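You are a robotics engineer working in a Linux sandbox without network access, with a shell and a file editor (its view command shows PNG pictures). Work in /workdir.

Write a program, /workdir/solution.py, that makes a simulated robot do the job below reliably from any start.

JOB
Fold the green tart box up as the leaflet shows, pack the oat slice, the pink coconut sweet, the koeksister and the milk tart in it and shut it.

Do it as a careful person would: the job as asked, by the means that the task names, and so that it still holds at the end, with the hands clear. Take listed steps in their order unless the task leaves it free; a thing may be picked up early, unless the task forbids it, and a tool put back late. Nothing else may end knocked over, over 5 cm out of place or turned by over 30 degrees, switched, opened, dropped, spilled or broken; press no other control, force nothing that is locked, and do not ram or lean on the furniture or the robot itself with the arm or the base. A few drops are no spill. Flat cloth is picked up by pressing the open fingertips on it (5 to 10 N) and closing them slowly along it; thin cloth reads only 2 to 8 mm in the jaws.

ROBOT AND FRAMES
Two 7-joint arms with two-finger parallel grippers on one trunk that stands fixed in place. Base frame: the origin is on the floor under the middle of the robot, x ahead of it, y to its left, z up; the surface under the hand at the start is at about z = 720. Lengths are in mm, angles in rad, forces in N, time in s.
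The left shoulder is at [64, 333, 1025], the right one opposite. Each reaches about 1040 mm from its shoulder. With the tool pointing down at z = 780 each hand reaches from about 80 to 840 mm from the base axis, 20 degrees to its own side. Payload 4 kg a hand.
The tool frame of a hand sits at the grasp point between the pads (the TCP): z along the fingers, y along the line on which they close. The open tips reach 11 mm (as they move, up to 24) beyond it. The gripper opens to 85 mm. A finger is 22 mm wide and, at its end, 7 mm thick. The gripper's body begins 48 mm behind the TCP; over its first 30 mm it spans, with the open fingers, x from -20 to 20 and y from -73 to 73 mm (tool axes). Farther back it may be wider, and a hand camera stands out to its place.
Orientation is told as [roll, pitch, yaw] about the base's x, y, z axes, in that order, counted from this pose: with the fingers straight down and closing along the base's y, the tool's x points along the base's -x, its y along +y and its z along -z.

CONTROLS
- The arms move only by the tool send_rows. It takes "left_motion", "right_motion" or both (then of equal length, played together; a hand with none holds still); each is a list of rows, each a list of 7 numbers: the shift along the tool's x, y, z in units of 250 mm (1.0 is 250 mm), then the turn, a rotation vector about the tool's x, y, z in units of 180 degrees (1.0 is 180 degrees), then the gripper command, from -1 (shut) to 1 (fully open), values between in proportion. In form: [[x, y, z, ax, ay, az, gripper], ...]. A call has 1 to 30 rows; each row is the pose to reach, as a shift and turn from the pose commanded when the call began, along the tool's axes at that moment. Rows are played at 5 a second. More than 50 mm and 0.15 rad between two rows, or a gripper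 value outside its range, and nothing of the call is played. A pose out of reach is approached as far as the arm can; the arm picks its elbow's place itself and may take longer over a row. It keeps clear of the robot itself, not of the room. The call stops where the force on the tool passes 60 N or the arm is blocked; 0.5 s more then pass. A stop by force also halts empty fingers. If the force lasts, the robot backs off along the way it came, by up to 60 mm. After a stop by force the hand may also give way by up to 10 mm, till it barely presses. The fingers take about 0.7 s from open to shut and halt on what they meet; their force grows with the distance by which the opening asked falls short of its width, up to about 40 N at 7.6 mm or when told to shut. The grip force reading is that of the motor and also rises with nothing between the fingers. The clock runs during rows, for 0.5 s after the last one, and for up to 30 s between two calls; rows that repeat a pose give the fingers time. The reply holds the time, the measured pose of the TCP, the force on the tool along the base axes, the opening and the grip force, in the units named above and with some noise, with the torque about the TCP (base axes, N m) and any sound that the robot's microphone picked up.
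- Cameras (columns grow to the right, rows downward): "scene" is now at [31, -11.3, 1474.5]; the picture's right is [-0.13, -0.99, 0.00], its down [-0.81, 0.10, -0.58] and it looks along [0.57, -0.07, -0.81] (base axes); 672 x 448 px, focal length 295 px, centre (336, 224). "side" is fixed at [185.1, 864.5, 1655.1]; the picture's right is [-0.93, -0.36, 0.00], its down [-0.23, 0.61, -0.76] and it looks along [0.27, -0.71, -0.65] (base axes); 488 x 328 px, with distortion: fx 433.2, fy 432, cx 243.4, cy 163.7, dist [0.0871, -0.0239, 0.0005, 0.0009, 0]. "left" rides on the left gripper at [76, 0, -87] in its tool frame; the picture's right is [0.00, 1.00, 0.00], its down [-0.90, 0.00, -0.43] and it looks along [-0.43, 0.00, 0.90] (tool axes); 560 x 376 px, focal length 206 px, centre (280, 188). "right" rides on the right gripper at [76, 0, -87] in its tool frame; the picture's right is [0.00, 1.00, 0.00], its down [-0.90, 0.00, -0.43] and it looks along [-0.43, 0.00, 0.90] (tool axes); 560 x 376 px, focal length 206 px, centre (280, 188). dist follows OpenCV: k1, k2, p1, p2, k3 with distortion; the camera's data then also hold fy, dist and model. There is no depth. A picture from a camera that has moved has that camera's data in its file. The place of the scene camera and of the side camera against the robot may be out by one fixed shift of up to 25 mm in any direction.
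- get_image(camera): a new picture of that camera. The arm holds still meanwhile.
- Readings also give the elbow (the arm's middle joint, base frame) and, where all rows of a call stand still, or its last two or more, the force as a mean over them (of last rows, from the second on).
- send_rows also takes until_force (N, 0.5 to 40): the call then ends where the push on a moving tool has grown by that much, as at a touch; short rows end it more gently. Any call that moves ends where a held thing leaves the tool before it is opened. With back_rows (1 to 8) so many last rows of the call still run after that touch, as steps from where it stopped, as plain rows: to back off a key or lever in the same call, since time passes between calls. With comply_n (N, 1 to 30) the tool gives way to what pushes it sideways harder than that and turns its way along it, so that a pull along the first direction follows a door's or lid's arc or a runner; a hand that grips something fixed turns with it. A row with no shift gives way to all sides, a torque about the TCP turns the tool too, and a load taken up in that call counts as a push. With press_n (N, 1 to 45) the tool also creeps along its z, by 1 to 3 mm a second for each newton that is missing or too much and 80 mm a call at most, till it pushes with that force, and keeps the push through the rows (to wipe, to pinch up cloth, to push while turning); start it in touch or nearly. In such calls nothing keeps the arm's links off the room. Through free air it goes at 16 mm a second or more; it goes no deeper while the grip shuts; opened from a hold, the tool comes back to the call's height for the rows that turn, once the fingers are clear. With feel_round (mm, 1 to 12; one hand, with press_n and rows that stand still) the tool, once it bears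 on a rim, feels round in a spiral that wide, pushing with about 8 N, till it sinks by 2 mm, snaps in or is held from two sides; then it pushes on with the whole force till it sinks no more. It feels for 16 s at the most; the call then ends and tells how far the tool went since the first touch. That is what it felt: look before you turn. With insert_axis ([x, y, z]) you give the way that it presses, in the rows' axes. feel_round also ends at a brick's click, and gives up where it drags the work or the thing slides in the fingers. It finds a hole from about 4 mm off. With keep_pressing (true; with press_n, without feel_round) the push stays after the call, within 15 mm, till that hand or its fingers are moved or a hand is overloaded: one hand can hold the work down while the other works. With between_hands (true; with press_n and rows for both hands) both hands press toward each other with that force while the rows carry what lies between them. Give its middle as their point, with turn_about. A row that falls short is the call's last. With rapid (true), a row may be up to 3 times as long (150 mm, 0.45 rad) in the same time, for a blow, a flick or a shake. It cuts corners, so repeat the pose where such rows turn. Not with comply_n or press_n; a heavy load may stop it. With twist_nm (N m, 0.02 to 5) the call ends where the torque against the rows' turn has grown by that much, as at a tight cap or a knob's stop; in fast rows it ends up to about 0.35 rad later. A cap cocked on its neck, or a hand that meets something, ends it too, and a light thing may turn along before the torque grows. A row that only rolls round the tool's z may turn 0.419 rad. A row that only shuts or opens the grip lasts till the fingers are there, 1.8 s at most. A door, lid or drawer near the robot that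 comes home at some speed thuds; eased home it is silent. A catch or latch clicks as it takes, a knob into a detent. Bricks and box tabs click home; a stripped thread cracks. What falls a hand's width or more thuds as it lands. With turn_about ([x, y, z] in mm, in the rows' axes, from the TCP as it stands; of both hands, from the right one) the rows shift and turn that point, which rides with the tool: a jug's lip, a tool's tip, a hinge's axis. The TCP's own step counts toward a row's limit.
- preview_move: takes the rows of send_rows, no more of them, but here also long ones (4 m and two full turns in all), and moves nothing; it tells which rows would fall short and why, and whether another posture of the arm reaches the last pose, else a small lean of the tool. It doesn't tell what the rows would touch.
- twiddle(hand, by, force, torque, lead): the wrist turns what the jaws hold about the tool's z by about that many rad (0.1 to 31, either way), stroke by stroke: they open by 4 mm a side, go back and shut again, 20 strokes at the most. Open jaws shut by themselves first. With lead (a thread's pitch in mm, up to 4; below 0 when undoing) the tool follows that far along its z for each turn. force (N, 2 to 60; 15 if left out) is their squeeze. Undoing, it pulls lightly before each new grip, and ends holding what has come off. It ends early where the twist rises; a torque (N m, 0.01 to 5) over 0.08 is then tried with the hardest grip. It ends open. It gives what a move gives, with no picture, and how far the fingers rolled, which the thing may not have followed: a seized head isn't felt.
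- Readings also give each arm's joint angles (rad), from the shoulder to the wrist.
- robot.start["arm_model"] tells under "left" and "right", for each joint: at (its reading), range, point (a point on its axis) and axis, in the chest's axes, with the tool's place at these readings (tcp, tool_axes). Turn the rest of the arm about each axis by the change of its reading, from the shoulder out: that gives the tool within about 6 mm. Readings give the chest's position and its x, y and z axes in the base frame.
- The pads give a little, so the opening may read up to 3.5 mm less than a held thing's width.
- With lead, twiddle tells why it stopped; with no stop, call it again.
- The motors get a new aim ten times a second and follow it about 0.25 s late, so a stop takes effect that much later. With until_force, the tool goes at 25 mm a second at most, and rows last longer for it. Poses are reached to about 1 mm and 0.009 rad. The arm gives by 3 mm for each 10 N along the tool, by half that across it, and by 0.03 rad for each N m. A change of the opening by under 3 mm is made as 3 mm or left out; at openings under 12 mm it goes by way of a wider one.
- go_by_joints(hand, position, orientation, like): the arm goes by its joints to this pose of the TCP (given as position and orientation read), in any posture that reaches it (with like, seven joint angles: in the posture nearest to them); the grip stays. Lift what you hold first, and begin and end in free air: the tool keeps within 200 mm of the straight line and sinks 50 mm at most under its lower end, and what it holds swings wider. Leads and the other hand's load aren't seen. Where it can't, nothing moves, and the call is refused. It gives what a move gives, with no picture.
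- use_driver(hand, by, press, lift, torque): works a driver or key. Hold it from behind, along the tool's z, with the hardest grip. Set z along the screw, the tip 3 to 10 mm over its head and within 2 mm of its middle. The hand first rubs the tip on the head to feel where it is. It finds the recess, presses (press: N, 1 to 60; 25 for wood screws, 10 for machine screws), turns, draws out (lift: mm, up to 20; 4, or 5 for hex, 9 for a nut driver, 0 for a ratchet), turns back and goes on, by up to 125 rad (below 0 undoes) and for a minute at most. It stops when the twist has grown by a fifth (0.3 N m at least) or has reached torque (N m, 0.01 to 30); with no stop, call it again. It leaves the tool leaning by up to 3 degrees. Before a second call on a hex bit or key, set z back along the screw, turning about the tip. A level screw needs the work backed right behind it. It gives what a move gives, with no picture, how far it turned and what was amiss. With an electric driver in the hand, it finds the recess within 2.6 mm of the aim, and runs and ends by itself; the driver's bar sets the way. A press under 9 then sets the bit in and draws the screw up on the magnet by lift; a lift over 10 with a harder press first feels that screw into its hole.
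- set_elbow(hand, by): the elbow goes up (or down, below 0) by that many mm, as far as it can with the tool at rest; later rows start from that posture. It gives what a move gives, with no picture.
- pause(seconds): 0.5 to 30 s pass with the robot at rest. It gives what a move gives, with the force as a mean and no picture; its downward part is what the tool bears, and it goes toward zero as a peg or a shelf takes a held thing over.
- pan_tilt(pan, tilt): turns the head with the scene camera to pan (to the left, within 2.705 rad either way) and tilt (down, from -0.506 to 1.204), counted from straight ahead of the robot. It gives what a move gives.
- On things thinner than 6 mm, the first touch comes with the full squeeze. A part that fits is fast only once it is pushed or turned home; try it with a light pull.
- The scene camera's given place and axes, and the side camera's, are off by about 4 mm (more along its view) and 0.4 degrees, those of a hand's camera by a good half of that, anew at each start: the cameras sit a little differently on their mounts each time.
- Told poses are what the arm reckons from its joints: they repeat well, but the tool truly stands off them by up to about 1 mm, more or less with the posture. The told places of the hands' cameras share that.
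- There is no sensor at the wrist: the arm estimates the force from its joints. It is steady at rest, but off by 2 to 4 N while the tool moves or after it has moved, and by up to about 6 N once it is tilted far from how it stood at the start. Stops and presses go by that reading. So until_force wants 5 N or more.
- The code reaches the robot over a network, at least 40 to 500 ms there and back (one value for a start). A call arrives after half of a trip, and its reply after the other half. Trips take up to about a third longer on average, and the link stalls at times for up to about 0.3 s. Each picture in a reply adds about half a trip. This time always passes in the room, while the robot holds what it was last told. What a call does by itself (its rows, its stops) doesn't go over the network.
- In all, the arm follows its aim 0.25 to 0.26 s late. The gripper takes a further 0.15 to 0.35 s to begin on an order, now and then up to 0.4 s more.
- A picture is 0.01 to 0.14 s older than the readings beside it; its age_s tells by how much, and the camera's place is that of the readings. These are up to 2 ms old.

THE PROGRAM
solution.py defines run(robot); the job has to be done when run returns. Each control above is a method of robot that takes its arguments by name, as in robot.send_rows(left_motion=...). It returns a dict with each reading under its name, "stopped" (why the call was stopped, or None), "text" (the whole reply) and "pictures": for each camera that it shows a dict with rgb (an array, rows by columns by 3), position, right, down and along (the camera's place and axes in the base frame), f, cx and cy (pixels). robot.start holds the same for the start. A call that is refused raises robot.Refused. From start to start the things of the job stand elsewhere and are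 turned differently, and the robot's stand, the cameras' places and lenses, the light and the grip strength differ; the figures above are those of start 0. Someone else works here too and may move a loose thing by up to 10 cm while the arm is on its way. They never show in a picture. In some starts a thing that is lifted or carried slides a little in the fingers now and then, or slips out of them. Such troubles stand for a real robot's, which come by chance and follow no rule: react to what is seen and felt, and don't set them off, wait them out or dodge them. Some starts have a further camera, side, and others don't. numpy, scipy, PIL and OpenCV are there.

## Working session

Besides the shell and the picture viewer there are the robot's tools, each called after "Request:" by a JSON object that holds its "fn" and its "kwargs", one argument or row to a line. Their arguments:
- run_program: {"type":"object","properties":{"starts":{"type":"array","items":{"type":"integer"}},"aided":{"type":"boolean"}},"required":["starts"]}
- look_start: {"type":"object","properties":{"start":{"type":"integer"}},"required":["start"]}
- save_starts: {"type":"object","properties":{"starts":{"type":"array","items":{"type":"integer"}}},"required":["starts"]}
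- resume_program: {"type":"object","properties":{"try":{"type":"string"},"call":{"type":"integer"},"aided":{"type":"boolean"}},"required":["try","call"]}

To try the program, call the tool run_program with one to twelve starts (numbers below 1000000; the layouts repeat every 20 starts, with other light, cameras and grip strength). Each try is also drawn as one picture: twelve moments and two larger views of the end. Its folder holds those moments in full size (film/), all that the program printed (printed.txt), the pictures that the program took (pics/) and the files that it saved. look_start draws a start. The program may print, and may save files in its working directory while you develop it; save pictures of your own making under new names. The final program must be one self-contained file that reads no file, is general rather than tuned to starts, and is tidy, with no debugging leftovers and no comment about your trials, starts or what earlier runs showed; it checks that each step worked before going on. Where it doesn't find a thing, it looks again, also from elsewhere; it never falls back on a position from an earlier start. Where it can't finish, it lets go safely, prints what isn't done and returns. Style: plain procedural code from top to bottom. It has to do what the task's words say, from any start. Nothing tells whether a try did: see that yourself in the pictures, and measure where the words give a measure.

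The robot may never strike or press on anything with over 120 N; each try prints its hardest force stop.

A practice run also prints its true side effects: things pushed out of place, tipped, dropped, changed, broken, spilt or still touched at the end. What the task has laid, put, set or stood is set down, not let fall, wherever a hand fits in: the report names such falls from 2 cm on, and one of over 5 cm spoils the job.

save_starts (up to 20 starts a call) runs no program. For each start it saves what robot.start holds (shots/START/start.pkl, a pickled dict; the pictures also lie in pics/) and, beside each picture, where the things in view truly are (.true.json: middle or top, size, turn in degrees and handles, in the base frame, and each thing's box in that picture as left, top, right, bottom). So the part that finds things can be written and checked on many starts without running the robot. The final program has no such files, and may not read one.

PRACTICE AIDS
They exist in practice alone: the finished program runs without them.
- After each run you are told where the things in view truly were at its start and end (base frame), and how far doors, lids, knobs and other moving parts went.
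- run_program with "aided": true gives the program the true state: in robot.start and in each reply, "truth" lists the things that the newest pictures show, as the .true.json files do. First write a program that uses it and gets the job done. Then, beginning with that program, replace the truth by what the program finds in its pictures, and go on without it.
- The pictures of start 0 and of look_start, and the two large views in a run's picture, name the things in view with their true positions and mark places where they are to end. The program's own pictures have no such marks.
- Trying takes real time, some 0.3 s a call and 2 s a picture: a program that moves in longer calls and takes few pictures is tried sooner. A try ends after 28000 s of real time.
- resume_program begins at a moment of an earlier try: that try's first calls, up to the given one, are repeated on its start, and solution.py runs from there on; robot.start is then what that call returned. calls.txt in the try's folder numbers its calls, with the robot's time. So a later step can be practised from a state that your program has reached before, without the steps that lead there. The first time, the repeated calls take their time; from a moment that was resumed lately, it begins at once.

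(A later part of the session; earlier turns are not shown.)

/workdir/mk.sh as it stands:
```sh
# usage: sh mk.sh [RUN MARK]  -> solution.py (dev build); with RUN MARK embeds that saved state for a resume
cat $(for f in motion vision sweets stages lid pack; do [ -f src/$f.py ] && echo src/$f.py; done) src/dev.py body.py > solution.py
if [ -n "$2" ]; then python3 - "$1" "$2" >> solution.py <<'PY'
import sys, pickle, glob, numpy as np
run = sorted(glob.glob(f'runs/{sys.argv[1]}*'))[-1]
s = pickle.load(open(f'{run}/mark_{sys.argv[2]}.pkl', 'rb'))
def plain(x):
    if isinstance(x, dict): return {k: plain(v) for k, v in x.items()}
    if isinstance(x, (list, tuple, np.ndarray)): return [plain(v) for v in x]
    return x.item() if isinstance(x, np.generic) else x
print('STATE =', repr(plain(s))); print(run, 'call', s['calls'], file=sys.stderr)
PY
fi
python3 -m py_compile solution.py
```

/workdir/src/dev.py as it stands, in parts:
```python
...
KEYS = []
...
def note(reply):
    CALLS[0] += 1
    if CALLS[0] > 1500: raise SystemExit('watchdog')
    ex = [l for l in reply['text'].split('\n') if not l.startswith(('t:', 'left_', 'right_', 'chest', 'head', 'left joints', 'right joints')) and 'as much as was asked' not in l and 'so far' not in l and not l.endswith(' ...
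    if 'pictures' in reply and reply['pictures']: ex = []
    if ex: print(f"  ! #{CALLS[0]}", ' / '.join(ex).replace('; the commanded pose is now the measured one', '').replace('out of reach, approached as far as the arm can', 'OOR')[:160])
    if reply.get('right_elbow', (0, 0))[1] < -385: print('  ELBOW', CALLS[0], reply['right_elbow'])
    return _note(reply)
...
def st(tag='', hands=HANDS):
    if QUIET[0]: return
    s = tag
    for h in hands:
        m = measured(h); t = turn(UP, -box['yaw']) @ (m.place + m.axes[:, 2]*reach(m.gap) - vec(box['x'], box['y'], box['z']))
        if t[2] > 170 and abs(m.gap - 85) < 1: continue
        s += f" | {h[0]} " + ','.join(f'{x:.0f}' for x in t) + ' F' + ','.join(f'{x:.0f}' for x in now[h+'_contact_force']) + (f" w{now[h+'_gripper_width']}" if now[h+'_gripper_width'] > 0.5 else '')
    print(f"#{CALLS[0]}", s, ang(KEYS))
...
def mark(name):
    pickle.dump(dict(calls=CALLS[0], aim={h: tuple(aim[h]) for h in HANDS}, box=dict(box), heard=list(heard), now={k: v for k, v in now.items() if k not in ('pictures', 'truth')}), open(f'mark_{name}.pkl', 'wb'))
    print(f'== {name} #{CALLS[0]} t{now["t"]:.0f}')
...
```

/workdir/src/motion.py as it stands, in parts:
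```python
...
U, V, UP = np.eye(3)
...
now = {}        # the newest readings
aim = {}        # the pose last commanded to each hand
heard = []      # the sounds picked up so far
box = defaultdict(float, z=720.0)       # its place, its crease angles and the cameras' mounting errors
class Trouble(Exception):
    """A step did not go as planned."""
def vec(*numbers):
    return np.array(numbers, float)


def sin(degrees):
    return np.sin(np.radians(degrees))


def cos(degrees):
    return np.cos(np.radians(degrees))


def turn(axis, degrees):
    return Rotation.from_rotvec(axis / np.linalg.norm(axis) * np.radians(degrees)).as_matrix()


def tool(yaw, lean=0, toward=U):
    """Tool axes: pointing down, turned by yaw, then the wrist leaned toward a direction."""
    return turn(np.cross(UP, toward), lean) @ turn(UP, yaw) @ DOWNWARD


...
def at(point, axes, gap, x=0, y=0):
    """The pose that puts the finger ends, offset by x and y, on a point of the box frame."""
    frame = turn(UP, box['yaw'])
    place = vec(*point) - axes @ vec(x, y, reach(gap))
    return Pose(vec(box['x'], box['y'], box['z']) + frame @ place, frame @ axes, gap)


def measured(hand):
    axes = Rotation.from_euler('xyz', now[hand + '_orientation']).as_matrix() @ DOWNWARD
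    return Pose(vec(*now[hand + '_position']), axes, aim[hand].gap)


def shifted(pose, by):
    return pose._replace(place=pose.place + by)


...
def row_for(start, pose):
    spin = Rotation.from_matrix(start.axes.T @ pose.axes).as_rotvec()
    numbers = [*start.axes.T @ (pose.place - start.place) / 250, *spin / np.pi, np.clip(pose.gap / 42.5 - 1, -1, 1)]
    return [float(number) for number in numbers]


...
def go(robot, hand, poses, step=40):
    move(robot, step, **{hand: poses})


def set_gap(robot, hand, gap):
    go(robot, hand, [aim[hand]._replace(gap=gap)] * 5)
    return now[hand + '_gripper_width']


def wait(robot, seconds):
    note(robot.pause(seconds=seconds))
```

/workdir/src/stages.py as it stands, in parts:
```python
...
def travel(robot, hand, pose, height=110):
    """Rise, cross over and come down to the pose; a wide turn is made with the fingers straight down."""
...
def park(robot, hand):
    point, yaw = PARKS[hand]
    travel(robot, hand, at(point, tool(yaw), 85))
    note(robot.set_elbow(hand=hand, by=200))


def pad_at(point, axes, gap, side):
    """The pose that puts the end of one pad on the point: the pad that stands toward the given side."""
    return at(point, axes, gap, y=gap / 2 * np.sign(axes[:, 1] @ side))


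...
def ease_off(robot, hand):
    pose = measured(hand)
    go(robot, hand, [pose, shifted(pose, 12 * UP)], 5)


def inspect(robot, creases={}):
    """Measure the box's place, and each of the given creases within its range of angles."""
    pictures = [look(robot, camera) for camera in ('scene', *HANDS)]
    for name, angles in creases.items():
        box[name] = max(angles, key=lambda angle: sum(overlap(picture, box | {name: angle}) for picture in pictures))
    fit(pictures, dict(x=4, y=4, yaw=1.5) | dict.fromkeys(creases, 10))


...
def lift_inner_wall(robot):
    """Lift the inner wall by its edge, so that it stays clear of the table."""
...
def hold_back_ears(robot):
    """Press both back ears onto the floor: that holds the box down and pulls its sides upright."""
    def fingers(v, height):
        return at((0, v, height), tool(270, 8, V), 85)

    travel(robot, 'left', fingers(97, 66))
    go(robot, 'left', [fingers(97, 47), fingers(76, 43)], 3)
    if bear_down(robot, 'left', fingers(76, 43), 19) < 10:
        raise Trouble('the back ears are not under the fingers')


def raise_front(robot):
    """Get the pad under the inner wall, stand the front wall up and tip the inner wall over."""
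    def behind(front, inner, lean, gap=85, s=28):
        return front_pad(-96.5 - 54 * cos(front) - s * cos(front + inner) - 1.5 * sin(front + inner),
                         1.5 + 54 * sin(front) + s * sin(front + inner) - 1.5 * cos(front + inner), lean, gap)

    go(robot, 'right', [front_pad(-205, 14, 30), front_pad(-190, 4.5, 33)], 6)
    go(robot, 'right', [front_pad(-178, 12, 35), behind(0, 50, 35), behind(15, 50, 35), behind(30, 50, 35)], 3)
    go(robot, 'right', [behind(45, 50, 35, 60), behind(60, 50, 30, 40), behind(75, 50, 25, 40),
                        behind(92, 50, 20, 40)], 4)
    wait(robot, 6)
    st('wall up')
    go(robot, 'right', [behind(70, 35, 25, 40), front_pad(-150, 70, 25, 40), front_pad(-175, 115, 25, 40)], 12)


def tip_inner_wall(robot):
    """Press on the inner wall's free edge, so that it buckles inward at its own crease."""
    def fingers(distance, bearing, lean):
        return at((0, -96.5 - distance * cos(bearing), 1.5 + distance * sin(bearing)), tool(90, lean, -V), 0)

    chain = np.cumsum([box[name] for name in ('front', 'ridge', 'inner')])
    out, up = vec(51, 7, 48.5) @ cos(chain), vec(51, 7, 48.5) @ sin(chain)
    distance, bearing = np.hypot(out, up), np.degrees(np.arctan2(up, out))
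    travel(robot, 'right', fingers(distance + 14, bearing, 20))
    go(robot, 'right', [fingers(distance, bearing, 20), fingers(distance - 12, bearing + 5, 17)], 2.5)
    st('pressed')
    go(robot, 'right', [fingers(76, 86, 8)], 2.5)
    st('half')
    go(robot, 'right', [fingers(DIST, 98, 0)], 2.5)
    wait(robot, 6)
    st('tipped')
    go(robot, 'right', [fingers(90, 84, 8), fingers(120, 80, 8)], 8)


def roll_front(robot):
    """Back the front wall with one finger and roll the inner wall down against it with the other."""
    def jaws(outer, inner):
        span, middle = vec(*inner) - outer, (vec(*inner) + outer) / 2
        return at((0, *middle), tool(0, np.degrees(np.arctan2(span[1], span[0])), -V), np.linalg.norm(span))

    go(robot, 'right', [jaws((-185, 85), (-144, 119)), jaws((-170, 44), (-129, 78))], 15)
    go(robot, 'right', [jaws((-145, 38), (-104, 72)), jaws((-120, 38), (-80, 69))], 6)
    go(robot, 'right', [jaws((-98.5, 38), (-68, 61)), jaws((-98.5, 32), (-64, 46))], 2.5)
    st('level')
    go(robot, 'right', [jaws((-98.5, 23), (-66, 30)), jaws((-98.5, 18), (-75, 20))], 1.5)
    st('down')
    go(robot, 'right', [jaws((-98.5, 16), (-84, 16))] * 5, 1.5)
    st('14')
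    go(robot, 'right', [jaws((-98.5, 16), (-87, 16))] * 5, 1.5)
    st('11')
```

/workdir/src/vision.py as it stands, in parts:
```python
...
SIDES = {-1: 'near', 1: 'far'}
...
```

Request:
{"fn": "resume_program", "kwargs": {
  "try": "055_start1",
  "call": 162,
  "aided": true
}}

```text
start 1: the program ran to its end; ended at 420 s after 13 calls; force stops 0; side effects: tart box front is still touched; picture: runs/056_start1/film.png
truly, at the start (base frame, mm): green tart box middle [600.0, -29.0, 721.0], turned 0.0 degrees; oat slice middle [566.0, -347.0, 739.0], turned -105.0 degrees; green tart box inside top [600.0, -27.0, 723.0], turned 0.0 degrees; pink coconut sweet middle [501.0, -335.0, 740.0], turned -93.0 degrees; koeksister middle [629.0, -359.0, 740.0], turned -96.0 degrees; milk tart middle [697.0, -372.0, 740.0], turned -100.0 degrees; green tart box left side middle [483.0, -29.0, 721.0], turned to 0.0 degrees (shut 90.0, open 0.0); green tart box left back ear middle [483.0, 93.0, 721.0], turned to 0.0 degrees (shut 90.0, open 0.0); green tart box left front ear middle [483.0, -151.0, 721.0], turned to -0.0 degrees (shut 90.0, open 0.0); cake board middle [601.0, -354.0, 725.0], turned -100.0 degrees; green tart box left lid wing middle [493.0, 214.0, 721.0], turned to 0.0 degrees (shut 90.0, open 0.0); green tart box back wall middle [600.0, 94.0, 721.0], turned to -0.0 degrees (shut 90.0, open 0.0); green tart box front wall middle [600.0, -151.0, 721.0], turned to -0.0 degrees (shut 90.0, open 0.0); green tart box wall top middle [600.0, -180.0, 721.0], turned to -0.0 degrees (shut 90.0, open 0.0); green tart box lid middle [600.0, 211.0, 721.0], turned to 0.0 degrees (shut 90.0, open 0.0); green tart box inner wall middle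 [600.0, -208.0, 721.0], turned to 0.0 degrees (shut 90.0, open 0.0)
truly, at the end (base frame, mm): green tart box middle [569.0, -31.0, 722.0], turned -1.0 degrees; oat slice middle [566.0, -347.0, 739.0], turned -105.0 degrees; green tart box inside top [569.0, -29.0, 723.0], turned -1.0 degrees; pink coconut sweet middle [501.0, -335.0, 740.0], turned -93.0 degrees; koeksister middle [629.0, -359.0, 740.0], turned -96.0 degrees; milk tart middle [697.0, -372.0, 740.0], turned -100.0 degrees; green tart box inner wall middle [567.0, -121.0, 748.0], turned to 97.3 degrees (shut 90.0, open 0.0); green tart box wall top middle [567.0, -124.0, 773.0], turned to 81.8 degrees (shut 90.0, open 0.0); green tart box front wall middle [567.0, -128.0, 747.0], turned to 89.5 degrees (shut 90.0, open 0.0); green tart box left front ear middle [505.0, -123.0, 747.0], turned to 89.6 degrees (shut 90.0, open 0.0); green tart box right front ear middle [630.0, -126.0, 748.0], turned to 89.6 degrees (shut 90.0, open 0.0); green tart box right side middle [661.0, -33.0, 747.0], turned to 88.9 degrees (shut 90.0, open 0.0); green tart box left side middle [478.0, -29.0, 747.0], turned to 90.9 degrees (shut 90.0, open 0.0); green tart box right back ear middle [634.0, 62.0, 748.0], turned to 87.2 degrees (shut 90.0, open 0.0); green tart box left back ear middle [508.0, 65.0, 747.0], turned to 87.3 degrees (shut 90.0, open 0.0); green tart box back wall middle [571.0, 91.0, 722.0], turned to -0.0 degrees (shut 90.0, open 0.0)
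truly, parts that move: green tart box left side turns from 90 (shut) to 0 (open) degrees: 0 at the start, 0 to 92 on the way, 90.9 at the end; green tart box left back ear turns from 90 (shut) to 0 (open) degrees: 0 at the start, 0 to 115 on the way, 87.3 at the end; green tart box left front ear turns from 90 (shut) to 0 (open) degrees: -0 at the start, -0 to 90.2 on the way, 89.6 at the end; green tart box left lid wing turns from 90 (shut) to 0 (open) degrees: 0 at the start, 0 to 0 on the way, 0 at the end; green tart box back wall turns from 90 (shut) to 0 (open) degrees: -0 at the start, -0.5 to 0.5 on the way, -0 at the end; green tart box front wall turns from 90 (shut) to 0 (open) degrees: -0 at the start, -0 to 90.6 on the way, 89.5 at the end; green tart box wall top turns from 90 (shut) to 0 (open) degrees: -0 at the start, -0 to 82.3 on the way, 81.8 at the end; green tart box lid turns from 90 (shut) to 0 (open) degrees: 0 at the start, 0 to 0 on the way, -0 at the end
#163 slid | l -4,76,33 F-0,-1,15 w87.2 | r -31,-93,17 F6,1,2 w17.2 fw=91 iw=128 ls=92 rs=92 wt=42
#164 8 | l -4,76,33 F-1,-1,16 w87.2 | r -31,-94,17 F5,1,1 w14.0 fw=91 iw=125 ls=92 rs=92 wt=50
#165 left off | l -4,77,44 F1,0,1 w86.4 | r -34,-94,17 F2,0,2 w12.8 fw=91 iw=123 ls=92 rs=92 wt=54
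#167 over | l 47,-90,68 F2,4,4 | r -34,-96,16 F0,-3,1 w10.0 fw=90 iw=121 ls=92 rs=92 wt=56
== over #167 t408
#168 6 | l 46,-88,56 F2,4,9 | r -34,-96,16 F0,-3,0 w10.0 fw=90 iw=121 ls=92 rs=92 wt=57
#169 12 | l 46,-89,55 F0,5,15 | r -34,-96,16 F0,-3,1 w9.6 fw=90 iw=120 ls=92 rs=92 wt=58
#170 18 | l 46,-89,55 F2,4,19 | r -34,-96,16 F1,-3,1 w9.6 fw=90 iw=120 ls=92 rs=92 wt=59
#171 24 | l 46,-88,55 F2,4,26 | r -34,-96,16 F1,-2,1 w9.2 fw=90 iw=119 ls=92 rs=92 wt=60
  ! #172 heard: click, click
#172 30 | l 46,-88,53 F3,4,30 | r -34,-96,16 F2,-2,1 w9.6 fw=90 iw=99 ls=91 rs=89 wt=82
#173 opened | l 46,-87,53 F2,7,30 | r -34,-92,15 F2,-4,0 w20.0 fw=90 iw=98 ls=91 rs=89 wt=82
#174 off | l 46,-85,59 F0,4,-4 | r -33,-90,18 F1,-3,4 w20.0 fw=90 iw=97 ls=91 rs=89 wt=82
```

```bash
cd /workdir
python3 - <<'EOF'
s=open('src/stages.py').read()
a=s.index("def tip_inner_wall")
s=s[:a].replace("    st('wall up')\n","")+'''def tip_inner_wall(robot):
    """Press on the inner wall's free edge, so that it buckles inward at its own crease."""
    def fingers(distance, bearing, lean):
        return at((0, -96.5 - distance * cos(bearing), 1.5 + distance * sin(bearing)), tool(90, lean, -V), 0)

    chain = np.cumsum([box[name] for name in ('front', 'ridge', 'inner')])
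    out, up = vec(51, 7, 48.5) @ cos(chain), vec(51, 7, 48.5) @ sin(chain)
    distance, bearing = np.hypot(out, up), np.degrees(np.arctan2(up, out))
    travel(robot, 'right', fingers(distance + 14, bearing, 20))
    go(robot, 'right', [fingers(distance, bearing, 20), fingers(distance - 12, bearing + 5, 17),
                        fingers(76, 86, 8), fingers(58, 99, 0)], 2.5)
    wait(robot, 6)
    st('tipped')
    go(robot, 'right', [fingers(90, 84, 8), fingers(120, 80, 8)], 8)


def roll_front(robot):
    """Back the front wall with one finger and roll the inner wall down against it with the other."""
    def jaws(outer, inner, aside=0):
        span, middle = vec(*inner) - outer, (vec(*inner) + outer) / 2
        axes = turn(V, -aside) @ tool(0, np.degrees(np.arctan2(span[1], span[0])), -V)
        return at((-35, *middle), axes, np.linalg.norm(span))

    travel(robot, 'right', jaws((-185, 85), (-144, 119)))
    go(robot, 'right', [jaws((-170, 44), (-129, 78))], 15)
    go(robot, 'right', [jaws((-145, 38), (-104, 72)), jaws((-120, 38), (-80, 69))], 6)
    go(robot, 'right', [jaws((-98.5, 38), (-68, 61)), jaws((-98.5, 32), (-64, 46), 6)], 2.5)
    go(robot, 'right', [jaws((-98.5, 23), (-66, 30), 12), jaws((-98.5, 18), (-75, 20), 12)]
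       + [jaws((-98.5, 16), (-84, 16), 12)] * 5 + [jaws((-98.5, 16), (-89.5, 16), 12)] * 5, 1.5)
    st('rolled')


def press(robot, hand, force):
    """Push along the fingers with this force."""
    note(robot.send_rows(**{hand + '_motion': [row_for(aim[hand], aim[hand])] * 12}, press_n=force))
    aim[hand] = measured(hand)
    st(f'pressed {force}')


def release_front(robot):
    set_gap(robot, 'right', 30)
    go(robot, 'right', [shifted(aim['right'], -70 * aim['right'].axes[:, 2])], 15)


def lock_front(robot):
    """Press the ridge of the rolled wall till its tabs click into the floor. Tells whether they did."""
    ease_off(robot, 'left')
    travel(robot, 'left', at((45, -92, 59), tool(270, 15, V), 0), 90)
    heard.clear()
    for force in (33, 43):
        press(robot, 'left', force)
        if 'click' in heard:
            break
    release_front(robot)
    ease_off(robot, 'left')
    park(robot, 'right')
    return 'click' in heard


def fold_front(robot):
    for _ in range(3):
        lift_inner_wall(robot)
        ease_off(robot, 'left')
        hold_back_ears(robot)
        raise_front(robot)
        park(robot, 'right')
        box.update(ridge=6, inner=18)
        inspect(robot, {'front': range(0, 90, 8), 'inner': range(0, 80, 10)})
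        if box['front'] > 35:
            break
    tip_inner_wall(robot)
    roll_front(robot)
    print('click', lock_front(robot))
    box.update(front=90, ridge=90, inner=90)
    park(robot, 'left')
    inspect(robot, {'front': (50, 90)})
    st('locked')
    hold_back_ears(robot)
    travel(robot, 'right', at((0, -93, 56), tool(90, 10, -V), 0))
    press(robot, 'right', 30)
    ease_off(robot, 'left')
    ease_off(robot, 'right')
    park(robot, 'left')
    park(robot, 'right')
    inspect(robot, {'near side': (90,), 'far side': (90,)})
    st('seated')
'''
s=s.replace("""    travel(robot, 'left', fingers(97, 66))
""","""    box.update({'near side': 91, 'far side': 91})
    travel(robot, 'left', fingers(97, 66))
""")
open('src/stages.py','w').write(s)
EOF
cat > src/lid.py <<'EOF'


# ---------------------------------------------------------------- leaflet steps 6 and 7: back wall, wings and flap

def lid_point(back, lid, s, off=0, u=0):
    """The point s along the lid and off its inner face, for these angles of the back wall and the lid."""
    slope = back + lid
    return vec(u, 96.5 + 51.5 * cos(back) + s * cos(slope) - off * sin(slope),
               1.5 + 51.5 * sin(back) + s * sin(slope) + off * cos(slope))


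def along_lid(slope):
    """Tool axes that point down a panel which rises at this slope toward the box's back."""
    return tool(180, 90 - slope, V)


def behind_lid(back, lid, s, slope, gap=0, off=0):
    """The pose that lays the back of the fingers against the lid's outer face."""
    return at(lid_point(back, lid, s, -1.5 - off), along_lid(slope), gap, y=gap / 2 + 7)


def look_at_lid(robot, *creases):
    park(robot, 'left')
    inspect(robot, {'back': range(0, 70, 8), 'lid': range(0, 50, 6)} | dict.fromkeys(creases, range(-20, 110, 12)))
    return box['back'], box['lid']


def grip_front(robot):
    pose = at((0, -93, 22), tool(0, 35, -U), 36)
    travel(robot, 'right', pose, 100)
    go(robot, 'right', [pose._replace(gap=gap) for gap in (20, 10, 6, 6, 6, 6, 6)])
    if not 6.5 < now['right_gripper_width'] < 14:
        raise Trouble('the front wall is not between the fingers')


def raise_back(robot):
    """Lift the lid by the flap's edge, get a finger under it, pinch the flap and stand the back wall up by it."""
    def edge(lid, push, lean=3.5, deeper=0, up=0, gap=85):
        axes = tool(180, lean, V)
        return pad_at(lid_point(0, lid, 226 - push, -1.5) + up * UP + deeper * axes[:, 2], axes, gap, V)

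    def pinch(back, lid, gap=0, s=200):
        return at(lid_point(back, lid, s), along_lid(back + lid), gap)

    travel(robot, 'left', edge(0, -7, up=10))
    go(robot, 'left', [edge(0, -7, up=-3.5), edge(0, 0, up=-3.5), edge(0, 9, up=-3)], 2.5)
    go(robot, 'left', [edge(lid, 9, up=-3) for lid in (2, 6, 12, 18, 24, 30, 36, 40)], 5)
    go(robot, 'left', [edge(40, -10, up=-3), edge(25, -25, 20), edge(3, -25, 40)], 10)
    go(robot, 'left', [edge(3, -5, 45), edge(3, 14, 45), edge(15, 0, 48, 22)], 5)
    go(robot, 'left', [edge(25, 0, 50, 24, gap=50), edge(38, 0, 52, 26, gap=20), pinch(0, 38, 10)]
       + [pinch(0, 38)] * 4, 8)
    st('pinched')
    go(robot, 'left', [pinch(back, 38 - 0.3 * back, s=200 + min(back / 10, 6)) for back in np.linspace(0, 92, 12)], 12)
    wait(robot, 10)
    st('up')
    go(robot, 'left', [pinch(back, 12, s=204) for back in np.linspace(90, 40, 5)] + [pinch(40, 12, 60, 204)] * 5
       + [pinch(40, 12, 60, 260)], 20)


def bend_wing(robot, su):
    """Pinch a wing at its outer end and roll it nearly flat onto the lid, so that it springs back to square."""
    back, lid = box['back'], box['lid']
    along = vec(0, cos(back + lid), sin(back + lid))
    first, last = (20, 20) if su < 0 else (0, 35)

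    def pinch(angle, tilt, gap=0, clear=0):
        out = su * cos(angle) * U + sin(angle) * np.cross(U, along)
        pivot = turn(np.cross(along, out), tilt)
        point = lid_point(back, lid, 156, u=su * 87) + (WING_R - 2.5) * out + pivot @ (2.5 * out - (7 - clear) * along)
        return at(point, pivot @ tool(180 - su * angle, 90 - back - lid, V), gap)

    go(robot, 'left', [pinch(0, first, 70, 100)])
    go(robot, 'left', [pinch(0, first, gap) for gap in (70, 50, 30, 10, 0, 0, 0)], 15)
    st('held')
    if now['left_gripper_width'] < 1.5:
        go(robot, 'left', [pinch(0, first, 70)] * 4 + [pinch(0, first, 70, 100)], 15)
        return
    go(robot, 'left', [pinch(angle, first) for angle in np.linspace(10, 90, 9)]
       + [pinch(angle, last) for angle in np.linspace(90, 150, 9)], 10)
    for a in (154, 158, WING_TOP): go(robot, 'left', [pinch(a, last)] * 2); st(f'{a}')
    wait(robot, 8)
    go(robot, 'left', [pinch(angle, last) for angle in np.linspace(150, 100, 7)] + [pinch(100, last, 20)] * 4
       + [pinch(100, last, 20, 90)], 15)


def bend_flap(robot):
    back, lid = box['back'], box['lid']

    def pinch(angle, gap=0, r=18):
        give = max(angle - 65, 0) / 47
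        slope = back + lid + angle - 8 * give
        point = lid_point(back - 6 * give, lid - 2 * give, 183) + r * vec(0, cos(slope), sin(slope))
        return at(point, along_lid(slope), gap)

    go(robot, 'left', [pinch(0, 70, 100)])
    go(robot, 'left', [pinch(0, gap) for gap in (70, 50, 30, 10, 0, 0, 0)], 15)
    st('held')
    go(robot, 'left', [pinch(angle) for angle in np.linspace(0, 112, 14)[1:]], 12)
    wait(robot, 8)
    st('over')
    go(robot, 'left', [pinch(angle) for angle in np.linspace(112, 65, 8)[1:]] + [pinch(65, 40)] * 5
       + [pinch(65, 40, 70)], 12)
    go(robot, 'left', [at((0, 0, 0), tool(180), 40)._replace(place=aim['left'].place + 60 * V + 30 * UP)])


def stand_lid(robot):
    """Push the back wall upright from behind for a while, so that the lid then stands steeply by itself."""
    back, lid = box['back'], box['lid']
    slope = back + lid - 28
    go(robot, 'left', [behind_lid(back, lid, 290, 70, off=10), behind_lid(back, lid, 240, slope + 10, off=30),
                       behind_lid(back, lid, 190, slope, off=22), behind_lid(back, lid, 75, slope, off=12)], 25)
    go(robot, 'left', [behind_lid(*(vec(back, lid, 75, slope) * (1 - k) + vec(93, 20, 83, 60) * k))
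                       for k in np.linspace(0, 1, 10)], 6)
    go(robot, 'left', [behind_lid(93, 32, 86, 62)], 3)
    wait(robot, 10)
    st('stood')
    go(robot, 'left', [behind_lid(93 - 55 * k, 32 - 18 * k, 86, 62 - 42 * k) for k in np.linspace(0, 1, 6)]
       + [behind_lid(38, 14, 86, 20, off=15), behind_lid(38, 14, 240, 30, off=30)], 15)


def fold_lid(robot):
    grip_front(robot)
    inspect(robot)
    raise_back(robot)
    look_at_lid(robot)
    mark('back')
    for su, side in SIDES.items():
        bend_wing(robot, su)
        look_at_lid(robot, side + ' wing', 'flap')
    bend_flap(robot)
    look_at_lid(robot, 'flap')
    stand_lid(robot)
    release_front(robot)
    park(robot, 'right')
    look_at_lid(robot, 'flap', 'near wing', 'far wing')
EOF
cat > body.py <<'EOF'
WING_R, WING_TOP = 39, 162
def body(robot):
    KEYS[:] = 'fw wt iw ls rs'.split()
    fold_front(robot); mark('front')
    KEYS[:] = 'bw l llw rlw lf'.split()
    fold_lid(robot); mark('lid')
EOF
sh mk.sh 052_start6 ears
```

```text
runs/052_start6 call 120
```

Request:
{"fn": "resume_program", "kwargs": {
  "try": "052_start6",
  "call": 120,
  "aided": true
}}

```text
start 6: the program ran to its end; ended at 523 s after 68 calls; force stops 0; side effects: tart box roll is still touched; tart box inner is still touched; picture: runs/057_start6/film.png
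truly, at the start (base frame, mm): green tart box middle [600.0, -29.0, 721.0], turned 0.0 degrees; oat slice middle [556.0, -327.0, 739.0], turned -96.0 degrees; green tart box inside top [600.0, -27.0, 723.0], turned 0.0 degrees; pink coconut sweet middle [490.0, -325.0, 740.0], turned -84.0 degrees; koeksister middle [620.0, -328.0, 740.0], turned -87.0 degrees; milk tart middle [690.0, -330.0, 740.0], turned -91.0 degrees; green tart box left back ear middle [483.0, 93.0, 721.0], turned to 0.0 degrees (shut 90.0, open 0.0); green tart box left side middle [483.0, -29.0, 721.0], turned to 0.0 degrees (shut 90.0, open 0.0); cake board middle [592.0, -328.0, 725.0], turned -91.0 degrees; green tart box left lid wing middle [493.0, 214.0, 721.0], turned to 0.0 degrees (shut 90.0, open 0.0); green tart box left front ear middle [483.0, -151.0, 721.0], turned to -0.0 degrees (shut 90.0, open 0.0); green tart box back wall middle [600.0, 94.0, 721.0], turned to -0.0 degrees (shut 90.0, open 0.0); green tart box lid middle [600.0, 211.0, 721.0], turned to 0.0 degrees (shut 90.0, open 0.0); green tart box front wall middle [600.0, -151.0, 721.0], turned to -0.0 degrees (shut 90.0, open 0.0); green tart box inner wall middle [600.0, -208.0, 721.0], turned to 0.0 degrees (shut 90.0, open 0.0); right curtain middle [257.0, -535.0, 1430.0], slid to 480.9 (shut 0.0, open 566.0)
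truly, at the end (base frame, mm): green tart box middle [622.0, 44.0, 722.0], turned -13.0 degrees; oat slice middle [556.0, -327.0, 739.0], turned -96.0 degrees; green tart box inside top [622.0, 46.0, 723.0], turned -13.0 degrees; pink coconut sweet middle [490.0, -325.0, 740.0], turned -84.0 degrees; koeksister middle [620.0, -328.0, 740.0], turned -87.0 degrees; milk tart middle [690.0, -330.0, 740.0], turned -91.0 degrees; green tart box inner wall middle [592.0, -85.0, 740.0], turned to 107.2 degrees (shut 90.0, open 0.0); green tart box front wall middle [595.0, -75.0, 721.0], turned to 0.0 degrees (shut 90.0, open 0.0); green tart box wall top middle [588.0, -103.0, 724.0], turned to 37.6 degrees (shut 90.0, open 0.0); green tart box right front ear middle [666.0, -63.0, 751.0], turned to 87.7 degrees (shut 90.0, open 0.0); green tart box left front ear middle [537.0, -34.0, 750.0], turned to 86.8 degrees (shut 90.0, open 0.0); green tart box right side middle [715.0, 23.0, 747.0], turned to 81.0 degrees (shut 90.0, open 0.0); green tart box left side middle [529.0, 65.0, 747.0], turned to 83.2 degrees (shut 90.0, open 0.0); green tart box right back ear middle [708.0, 121.0, 751.0], turned to 87.1 degrees (shut 90.0, open 0.0); green tart box left back ear middle [578.0, 151.0, 750.0], turned to 87.0 degrees (shut 90.0, open 0.0); cake board middle [592.0, -328.0, 725.0], turned -91.0 degrees
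truly, parts that move: green tart box left back ear turns from 90 (shut) to 0 (open) degrees: 0 at the start, -9.6 to 150.4 on the way, 87 at the end; green tart box left side turns from 90 (shut) to 0 (open) degrees: 0 at the start, 0 to 139.2 on the way, 83.2 at the end; green tart box left lid wing turns from 90 (shut) to 0 (open) degrees: 0 at the start, 0 to 0.2 on the way, 0.1 at the end; green tart box left front ear turns from 90 (shut) to 0 (open) degrees: -0 at the start, -9.6 to 149.4 on the way, 86.8 at the end; green tart box back wall turns from 90 (shut) to 0 (open) degrees: -0 at the start, -2.7 to 0.8 on the way, -0.2 at the end; green tart box lid turns from 90 (shut) to 0 (open) degrees: 0 at the start, -3.1 to 0.1 on the way, -3.1 at the end; green tart box front wall turns from 90 (shut) to 0 (open) degrees: -0 at the start, -0 to 90.7 on the way, 0 at the end; green tart box inner wall turns from 90 (shut) to 0 (open) degrees: 0 at the start, 0 to 130 on the way, 107.2 at the end
#141 seen 604.3,-26.0,-0.8 (603,-27,0) fw 48(nan) iw 23(21)
#146 tipped | l -3,75,38 F3,0,18 w87.6 | r 1,-88,59 F1,0,0 fw=49 iw=104 ls=92 rs=92 wt=14
#153 rolled | l -3,75,38 F2,0,18 w87.6 | r -34,-92,17 F0,4,5 w15.3 fw=91 iw=130 ls=92 rs=92 wt=39
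#157 pressed 33 | l 50,-96,57 F-1,9,31 | r -35,-98,14 F-3,-4,1 w11.1 fw=90 iw=120 ls=92 rs=92 wt=60
#158 pressed 43 | l 51,-100,56 F-4,12,40 | r -34,-100,13 F-1,-6,1 w13.5 fw=90 iw=112 ls=92 rs=92 wt=68
click False
#168 seen 626.6,-14.9,-12.8 (637,18,-14) fw 97(51)
#168 locked fw=51 iw=75 rs=81 wt=37
#175 pressed 30 | l -10,72,4 F0,1,15 w86.1 | r 2,-93,46 F-12,-11,28 fw=45 iw=57 ls=90 rs=90 wt=65
#184 seen 628.4,2.7,-11.7 (634,36,-12) ls 84(nan) rs 82(nan)
#184 seated | r -3,-212,163 F1,1,-0 w85.2 fw=41 iw=75 wt=39
== front #184 t498
TROUBLE the front wall is not between the fingers
#187 at trouble | r -1,-87,6 F-0,2,5 w67.2
```

```bash
cd /workdir; ls; cat mk.sh; wc -l src/*.py; cat src/motion.py
```

```text
__pycache__
body.py
body_a.py
body_lid.py
body_seat.py
body_wing.py
fold.py
fold_027.py
lib.py
mk.sh
mont.py
more.py
old
pics
rect.py
runs
shots
solution.py
src
start0
summ.py
t1.py
t2.py
t3.py
t4.py
v
vt.py
# usage: sh mk.sh [RUN MARK]  -> solution.py (dev build); with RUN MARK embeds that saved state for a resume
cat $(for f in motion vision sweets stages lid pack; do [ -f src/$f.py ] && echo src/$f.py; done) src/dev.py body.py > solution.py
if [ -n "$2" ]; then python3 - "$1" "$2" >> solution.py <<'PY'
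import sys, pickle, glob, numpy as np
run = sorted(glob.glob(f'runs/{sys.argv[1]}*'))[-1]
s = pickle.load(open(f'{run}/mark_{sys.argv[2]}.pkl', 'rb'))
def plain(x):
    if isinstance(x, dict): return {k: plain(v) for k, v in x.items()}
    if isinstance(x, (list, tuple, np.ndarray)): return [plain(v) for v in x]
    return x.item() if isinstance(x, np.generic) else x
print('STATE =', repr(plain(s))); print(run, 'call', s['calls'], file=sys.stderr)
PY
fi
python3 -m py_compile solution.py
   65 src/dev.py
  135 src/lid.py
  146 src/motion.py
  306 src/stages.py
   48 src/sweets.py
  171 src/vision.py
  871 total
import re
from collections import defaultdict, namedtuple

import cv2
import numpy as np
from scipy.optimize import least_squares
from scipy.spatial.transform import Rotation

HANDS = ('left', 'right')
SHOULDER = {'left': np.array([64.0, 333.0]), 'right': np.array([64.0, -333.0])}
DOWNWARD = np.diag([-1.0, 1.0, -1.0])      # tool axes with the fingers straight down
U, V, UP = np.eye(3)

Pose = namedtuple('Pose', 'place axes gap')

now = {}        # the newest readings
aim = {}        # the pose last commanded to each hand
heard = []      # the sounds picked up so far
box = defaultdict(float, z=720.0)       # its place, its crease angles and the cameras' mounting errors


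class Trouble(Exception):
    """A step did not go as planned."""


def vec(*numbers):
    return np.array(numbers, float)


def sin(degrees):
    return np.sin(np.radians(degrees))


def cos(degrees):
    return np.cos(np.radians(degrees))


def turn(axis, degrees):
    return Rotation.from_rotvec(axis / np.linalg.norm(axis) * np.radians(degrees)).as_matrix()


def tool(yaw, lean=0, toward=U):
    """Tool axes: pointing down, turned by yaw, then the wrist leaned toward a direction."""
    return turn(np.cross(UP, toward), lean) @ turn(UP, yaw) @ DOWNWARD


def yaw_of(axes):
    """The tool's yaw, within the range that the wrists can turn through."""
    return (np.degrees(np.arctan2(-axes[0, 1] - axes[1, 0], axes[1, 1] - axes[0, 0])) + 30) % 360 - 30


def reach(gap):
    """How far the finger ends stand beyond the TCP at this opening."""
    return 24 - 57.5 * (1 - np.sqrt(1 - ((gap / 2 - 5.6) / 57.5) ** 2))


def at(point, axes, gap, x=0, y=0):
    """The pose that puts the finger ends, offset by x and y, on a point of the box frame."""
    frame = turn(UP, box['yaw'])
    place = vec(*point) - axes @ vec(x, y, reach(gap))
    return Pose(vec(box['x'], box['y'], box['z']) + frame @ place, frame @ axes, gap)


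def measured(hand):
    axes = Rotation.from_euler('xyz', now[hand + '_orientation']).as_matrix() @ DOWNWARD
    return Pose(vec(*now[hand + '_position']), axes, aim[hand].gap)


def shifted(pose, by):
    return pose._replace(place=pose.place + by)


def note(reply):
    now.update(reply)
    for sounds in re.findall(r'heard: (.*)', reply['text']):
        heard.extend(sounds.split(', '))
    return reply


def between(a, b, share):
    spin = Rotation.from_matrix(a.axes.T @ b.axes).as_rotvec()
    return Pose(a.place + (b.place - a.place) * share,
                a.axes @ Rotation.from_rotvec(spin * share).as_matrix(),
                a.gap + (b.gap - a.gap) * share)


def bridge(start, goal, step):
    """Even steps that take the hands together from their start poses to their goals."""
    count = 1
    for hand in HANDS:
        spin = Rotation.from_matrix(start[hand].axes.T @ goal[hand].axes).magnitude()
        way = np.linalg.norm(goal[hand].place - start[hand].place)
        count = max(count, int(np.ceil(max(way / step, spin / 0.14))))
    return [{hand: between(start[hand], goal[hand], (k + 1) / count) for hand in HANDS} for k in range(count)]


def row_for(start, pose):
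    spin = Rotation.from_matrix(start.axes.T @ pose.axes).as_rotvec()
    numbers = [*start.axes.T @ (pose.place - start.place) / 250, *spin / np.pi, np.clip(pose.gap / 42.5 - 1, -1, 1)]
    return [float(number) for number in numbers]


def move(robot, step=40, **paths):
    """Take one hand or both through their lists of poses, at most step mm a row."""
    rows, last = [], dict(aim)
    for k in range(max(map(len, paths.values()))):
        goal = {hand: paths[hand][k] if k < len(paths.get(hand, ())) else last[hand] for hand in HANDS}
        rows += bridge(last, goal, step)
        last = goal
    moving, setbacks = list(paths), 0
    while rows:
        batch = rows[:30]
        reply = note(robot.send_rows(**{hand + '_motion': [row_for(aim[hand], row[hand]) for row in batch]
                                        for hand in moving}))
        stop = reply['stopped']
        short = re.search(r'(left|right) hand out of reach.*?row (\d+).*?short by ([\d.]+) mm', reply['text'])
        if not stop and not short:
            aim.update(batch[-1])
            rows = rows[30:]
            continue
        row = re.search(r'row (\d+)', reply['text'])
        done = min(int(row[1]), len(batch)) if row else len(batch)
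        aim.update(batch[done - 1])
        for hand in HANDS if stop else [short[1]]:
            aim[hand] = measured(hand)
        setbacks += 1
        harmless = 'left the tool' in stop if stop else float(short[3]) < 12
        if not harmless or setbacks > 5:
            raise Trouble(stop or 'a pose is out of reach')
        rows = rows[done - 1 if stop else done:]
        if rows:
            rows[:1] = bridge(aim, rows[0], 25)
        moving = HANDS


def go(robot, hand, poses, step=40):
    move(robot, step, **{hand: poses})


def set_gap(robot, hand, gap):
    go(robot, hand, [aim[hand]._replace(gap=gap)] * 5)
    return now[hand + '_gripper_width']


def wait(robot, seconds):
    note(robot.pause(seconds=seconds))
```

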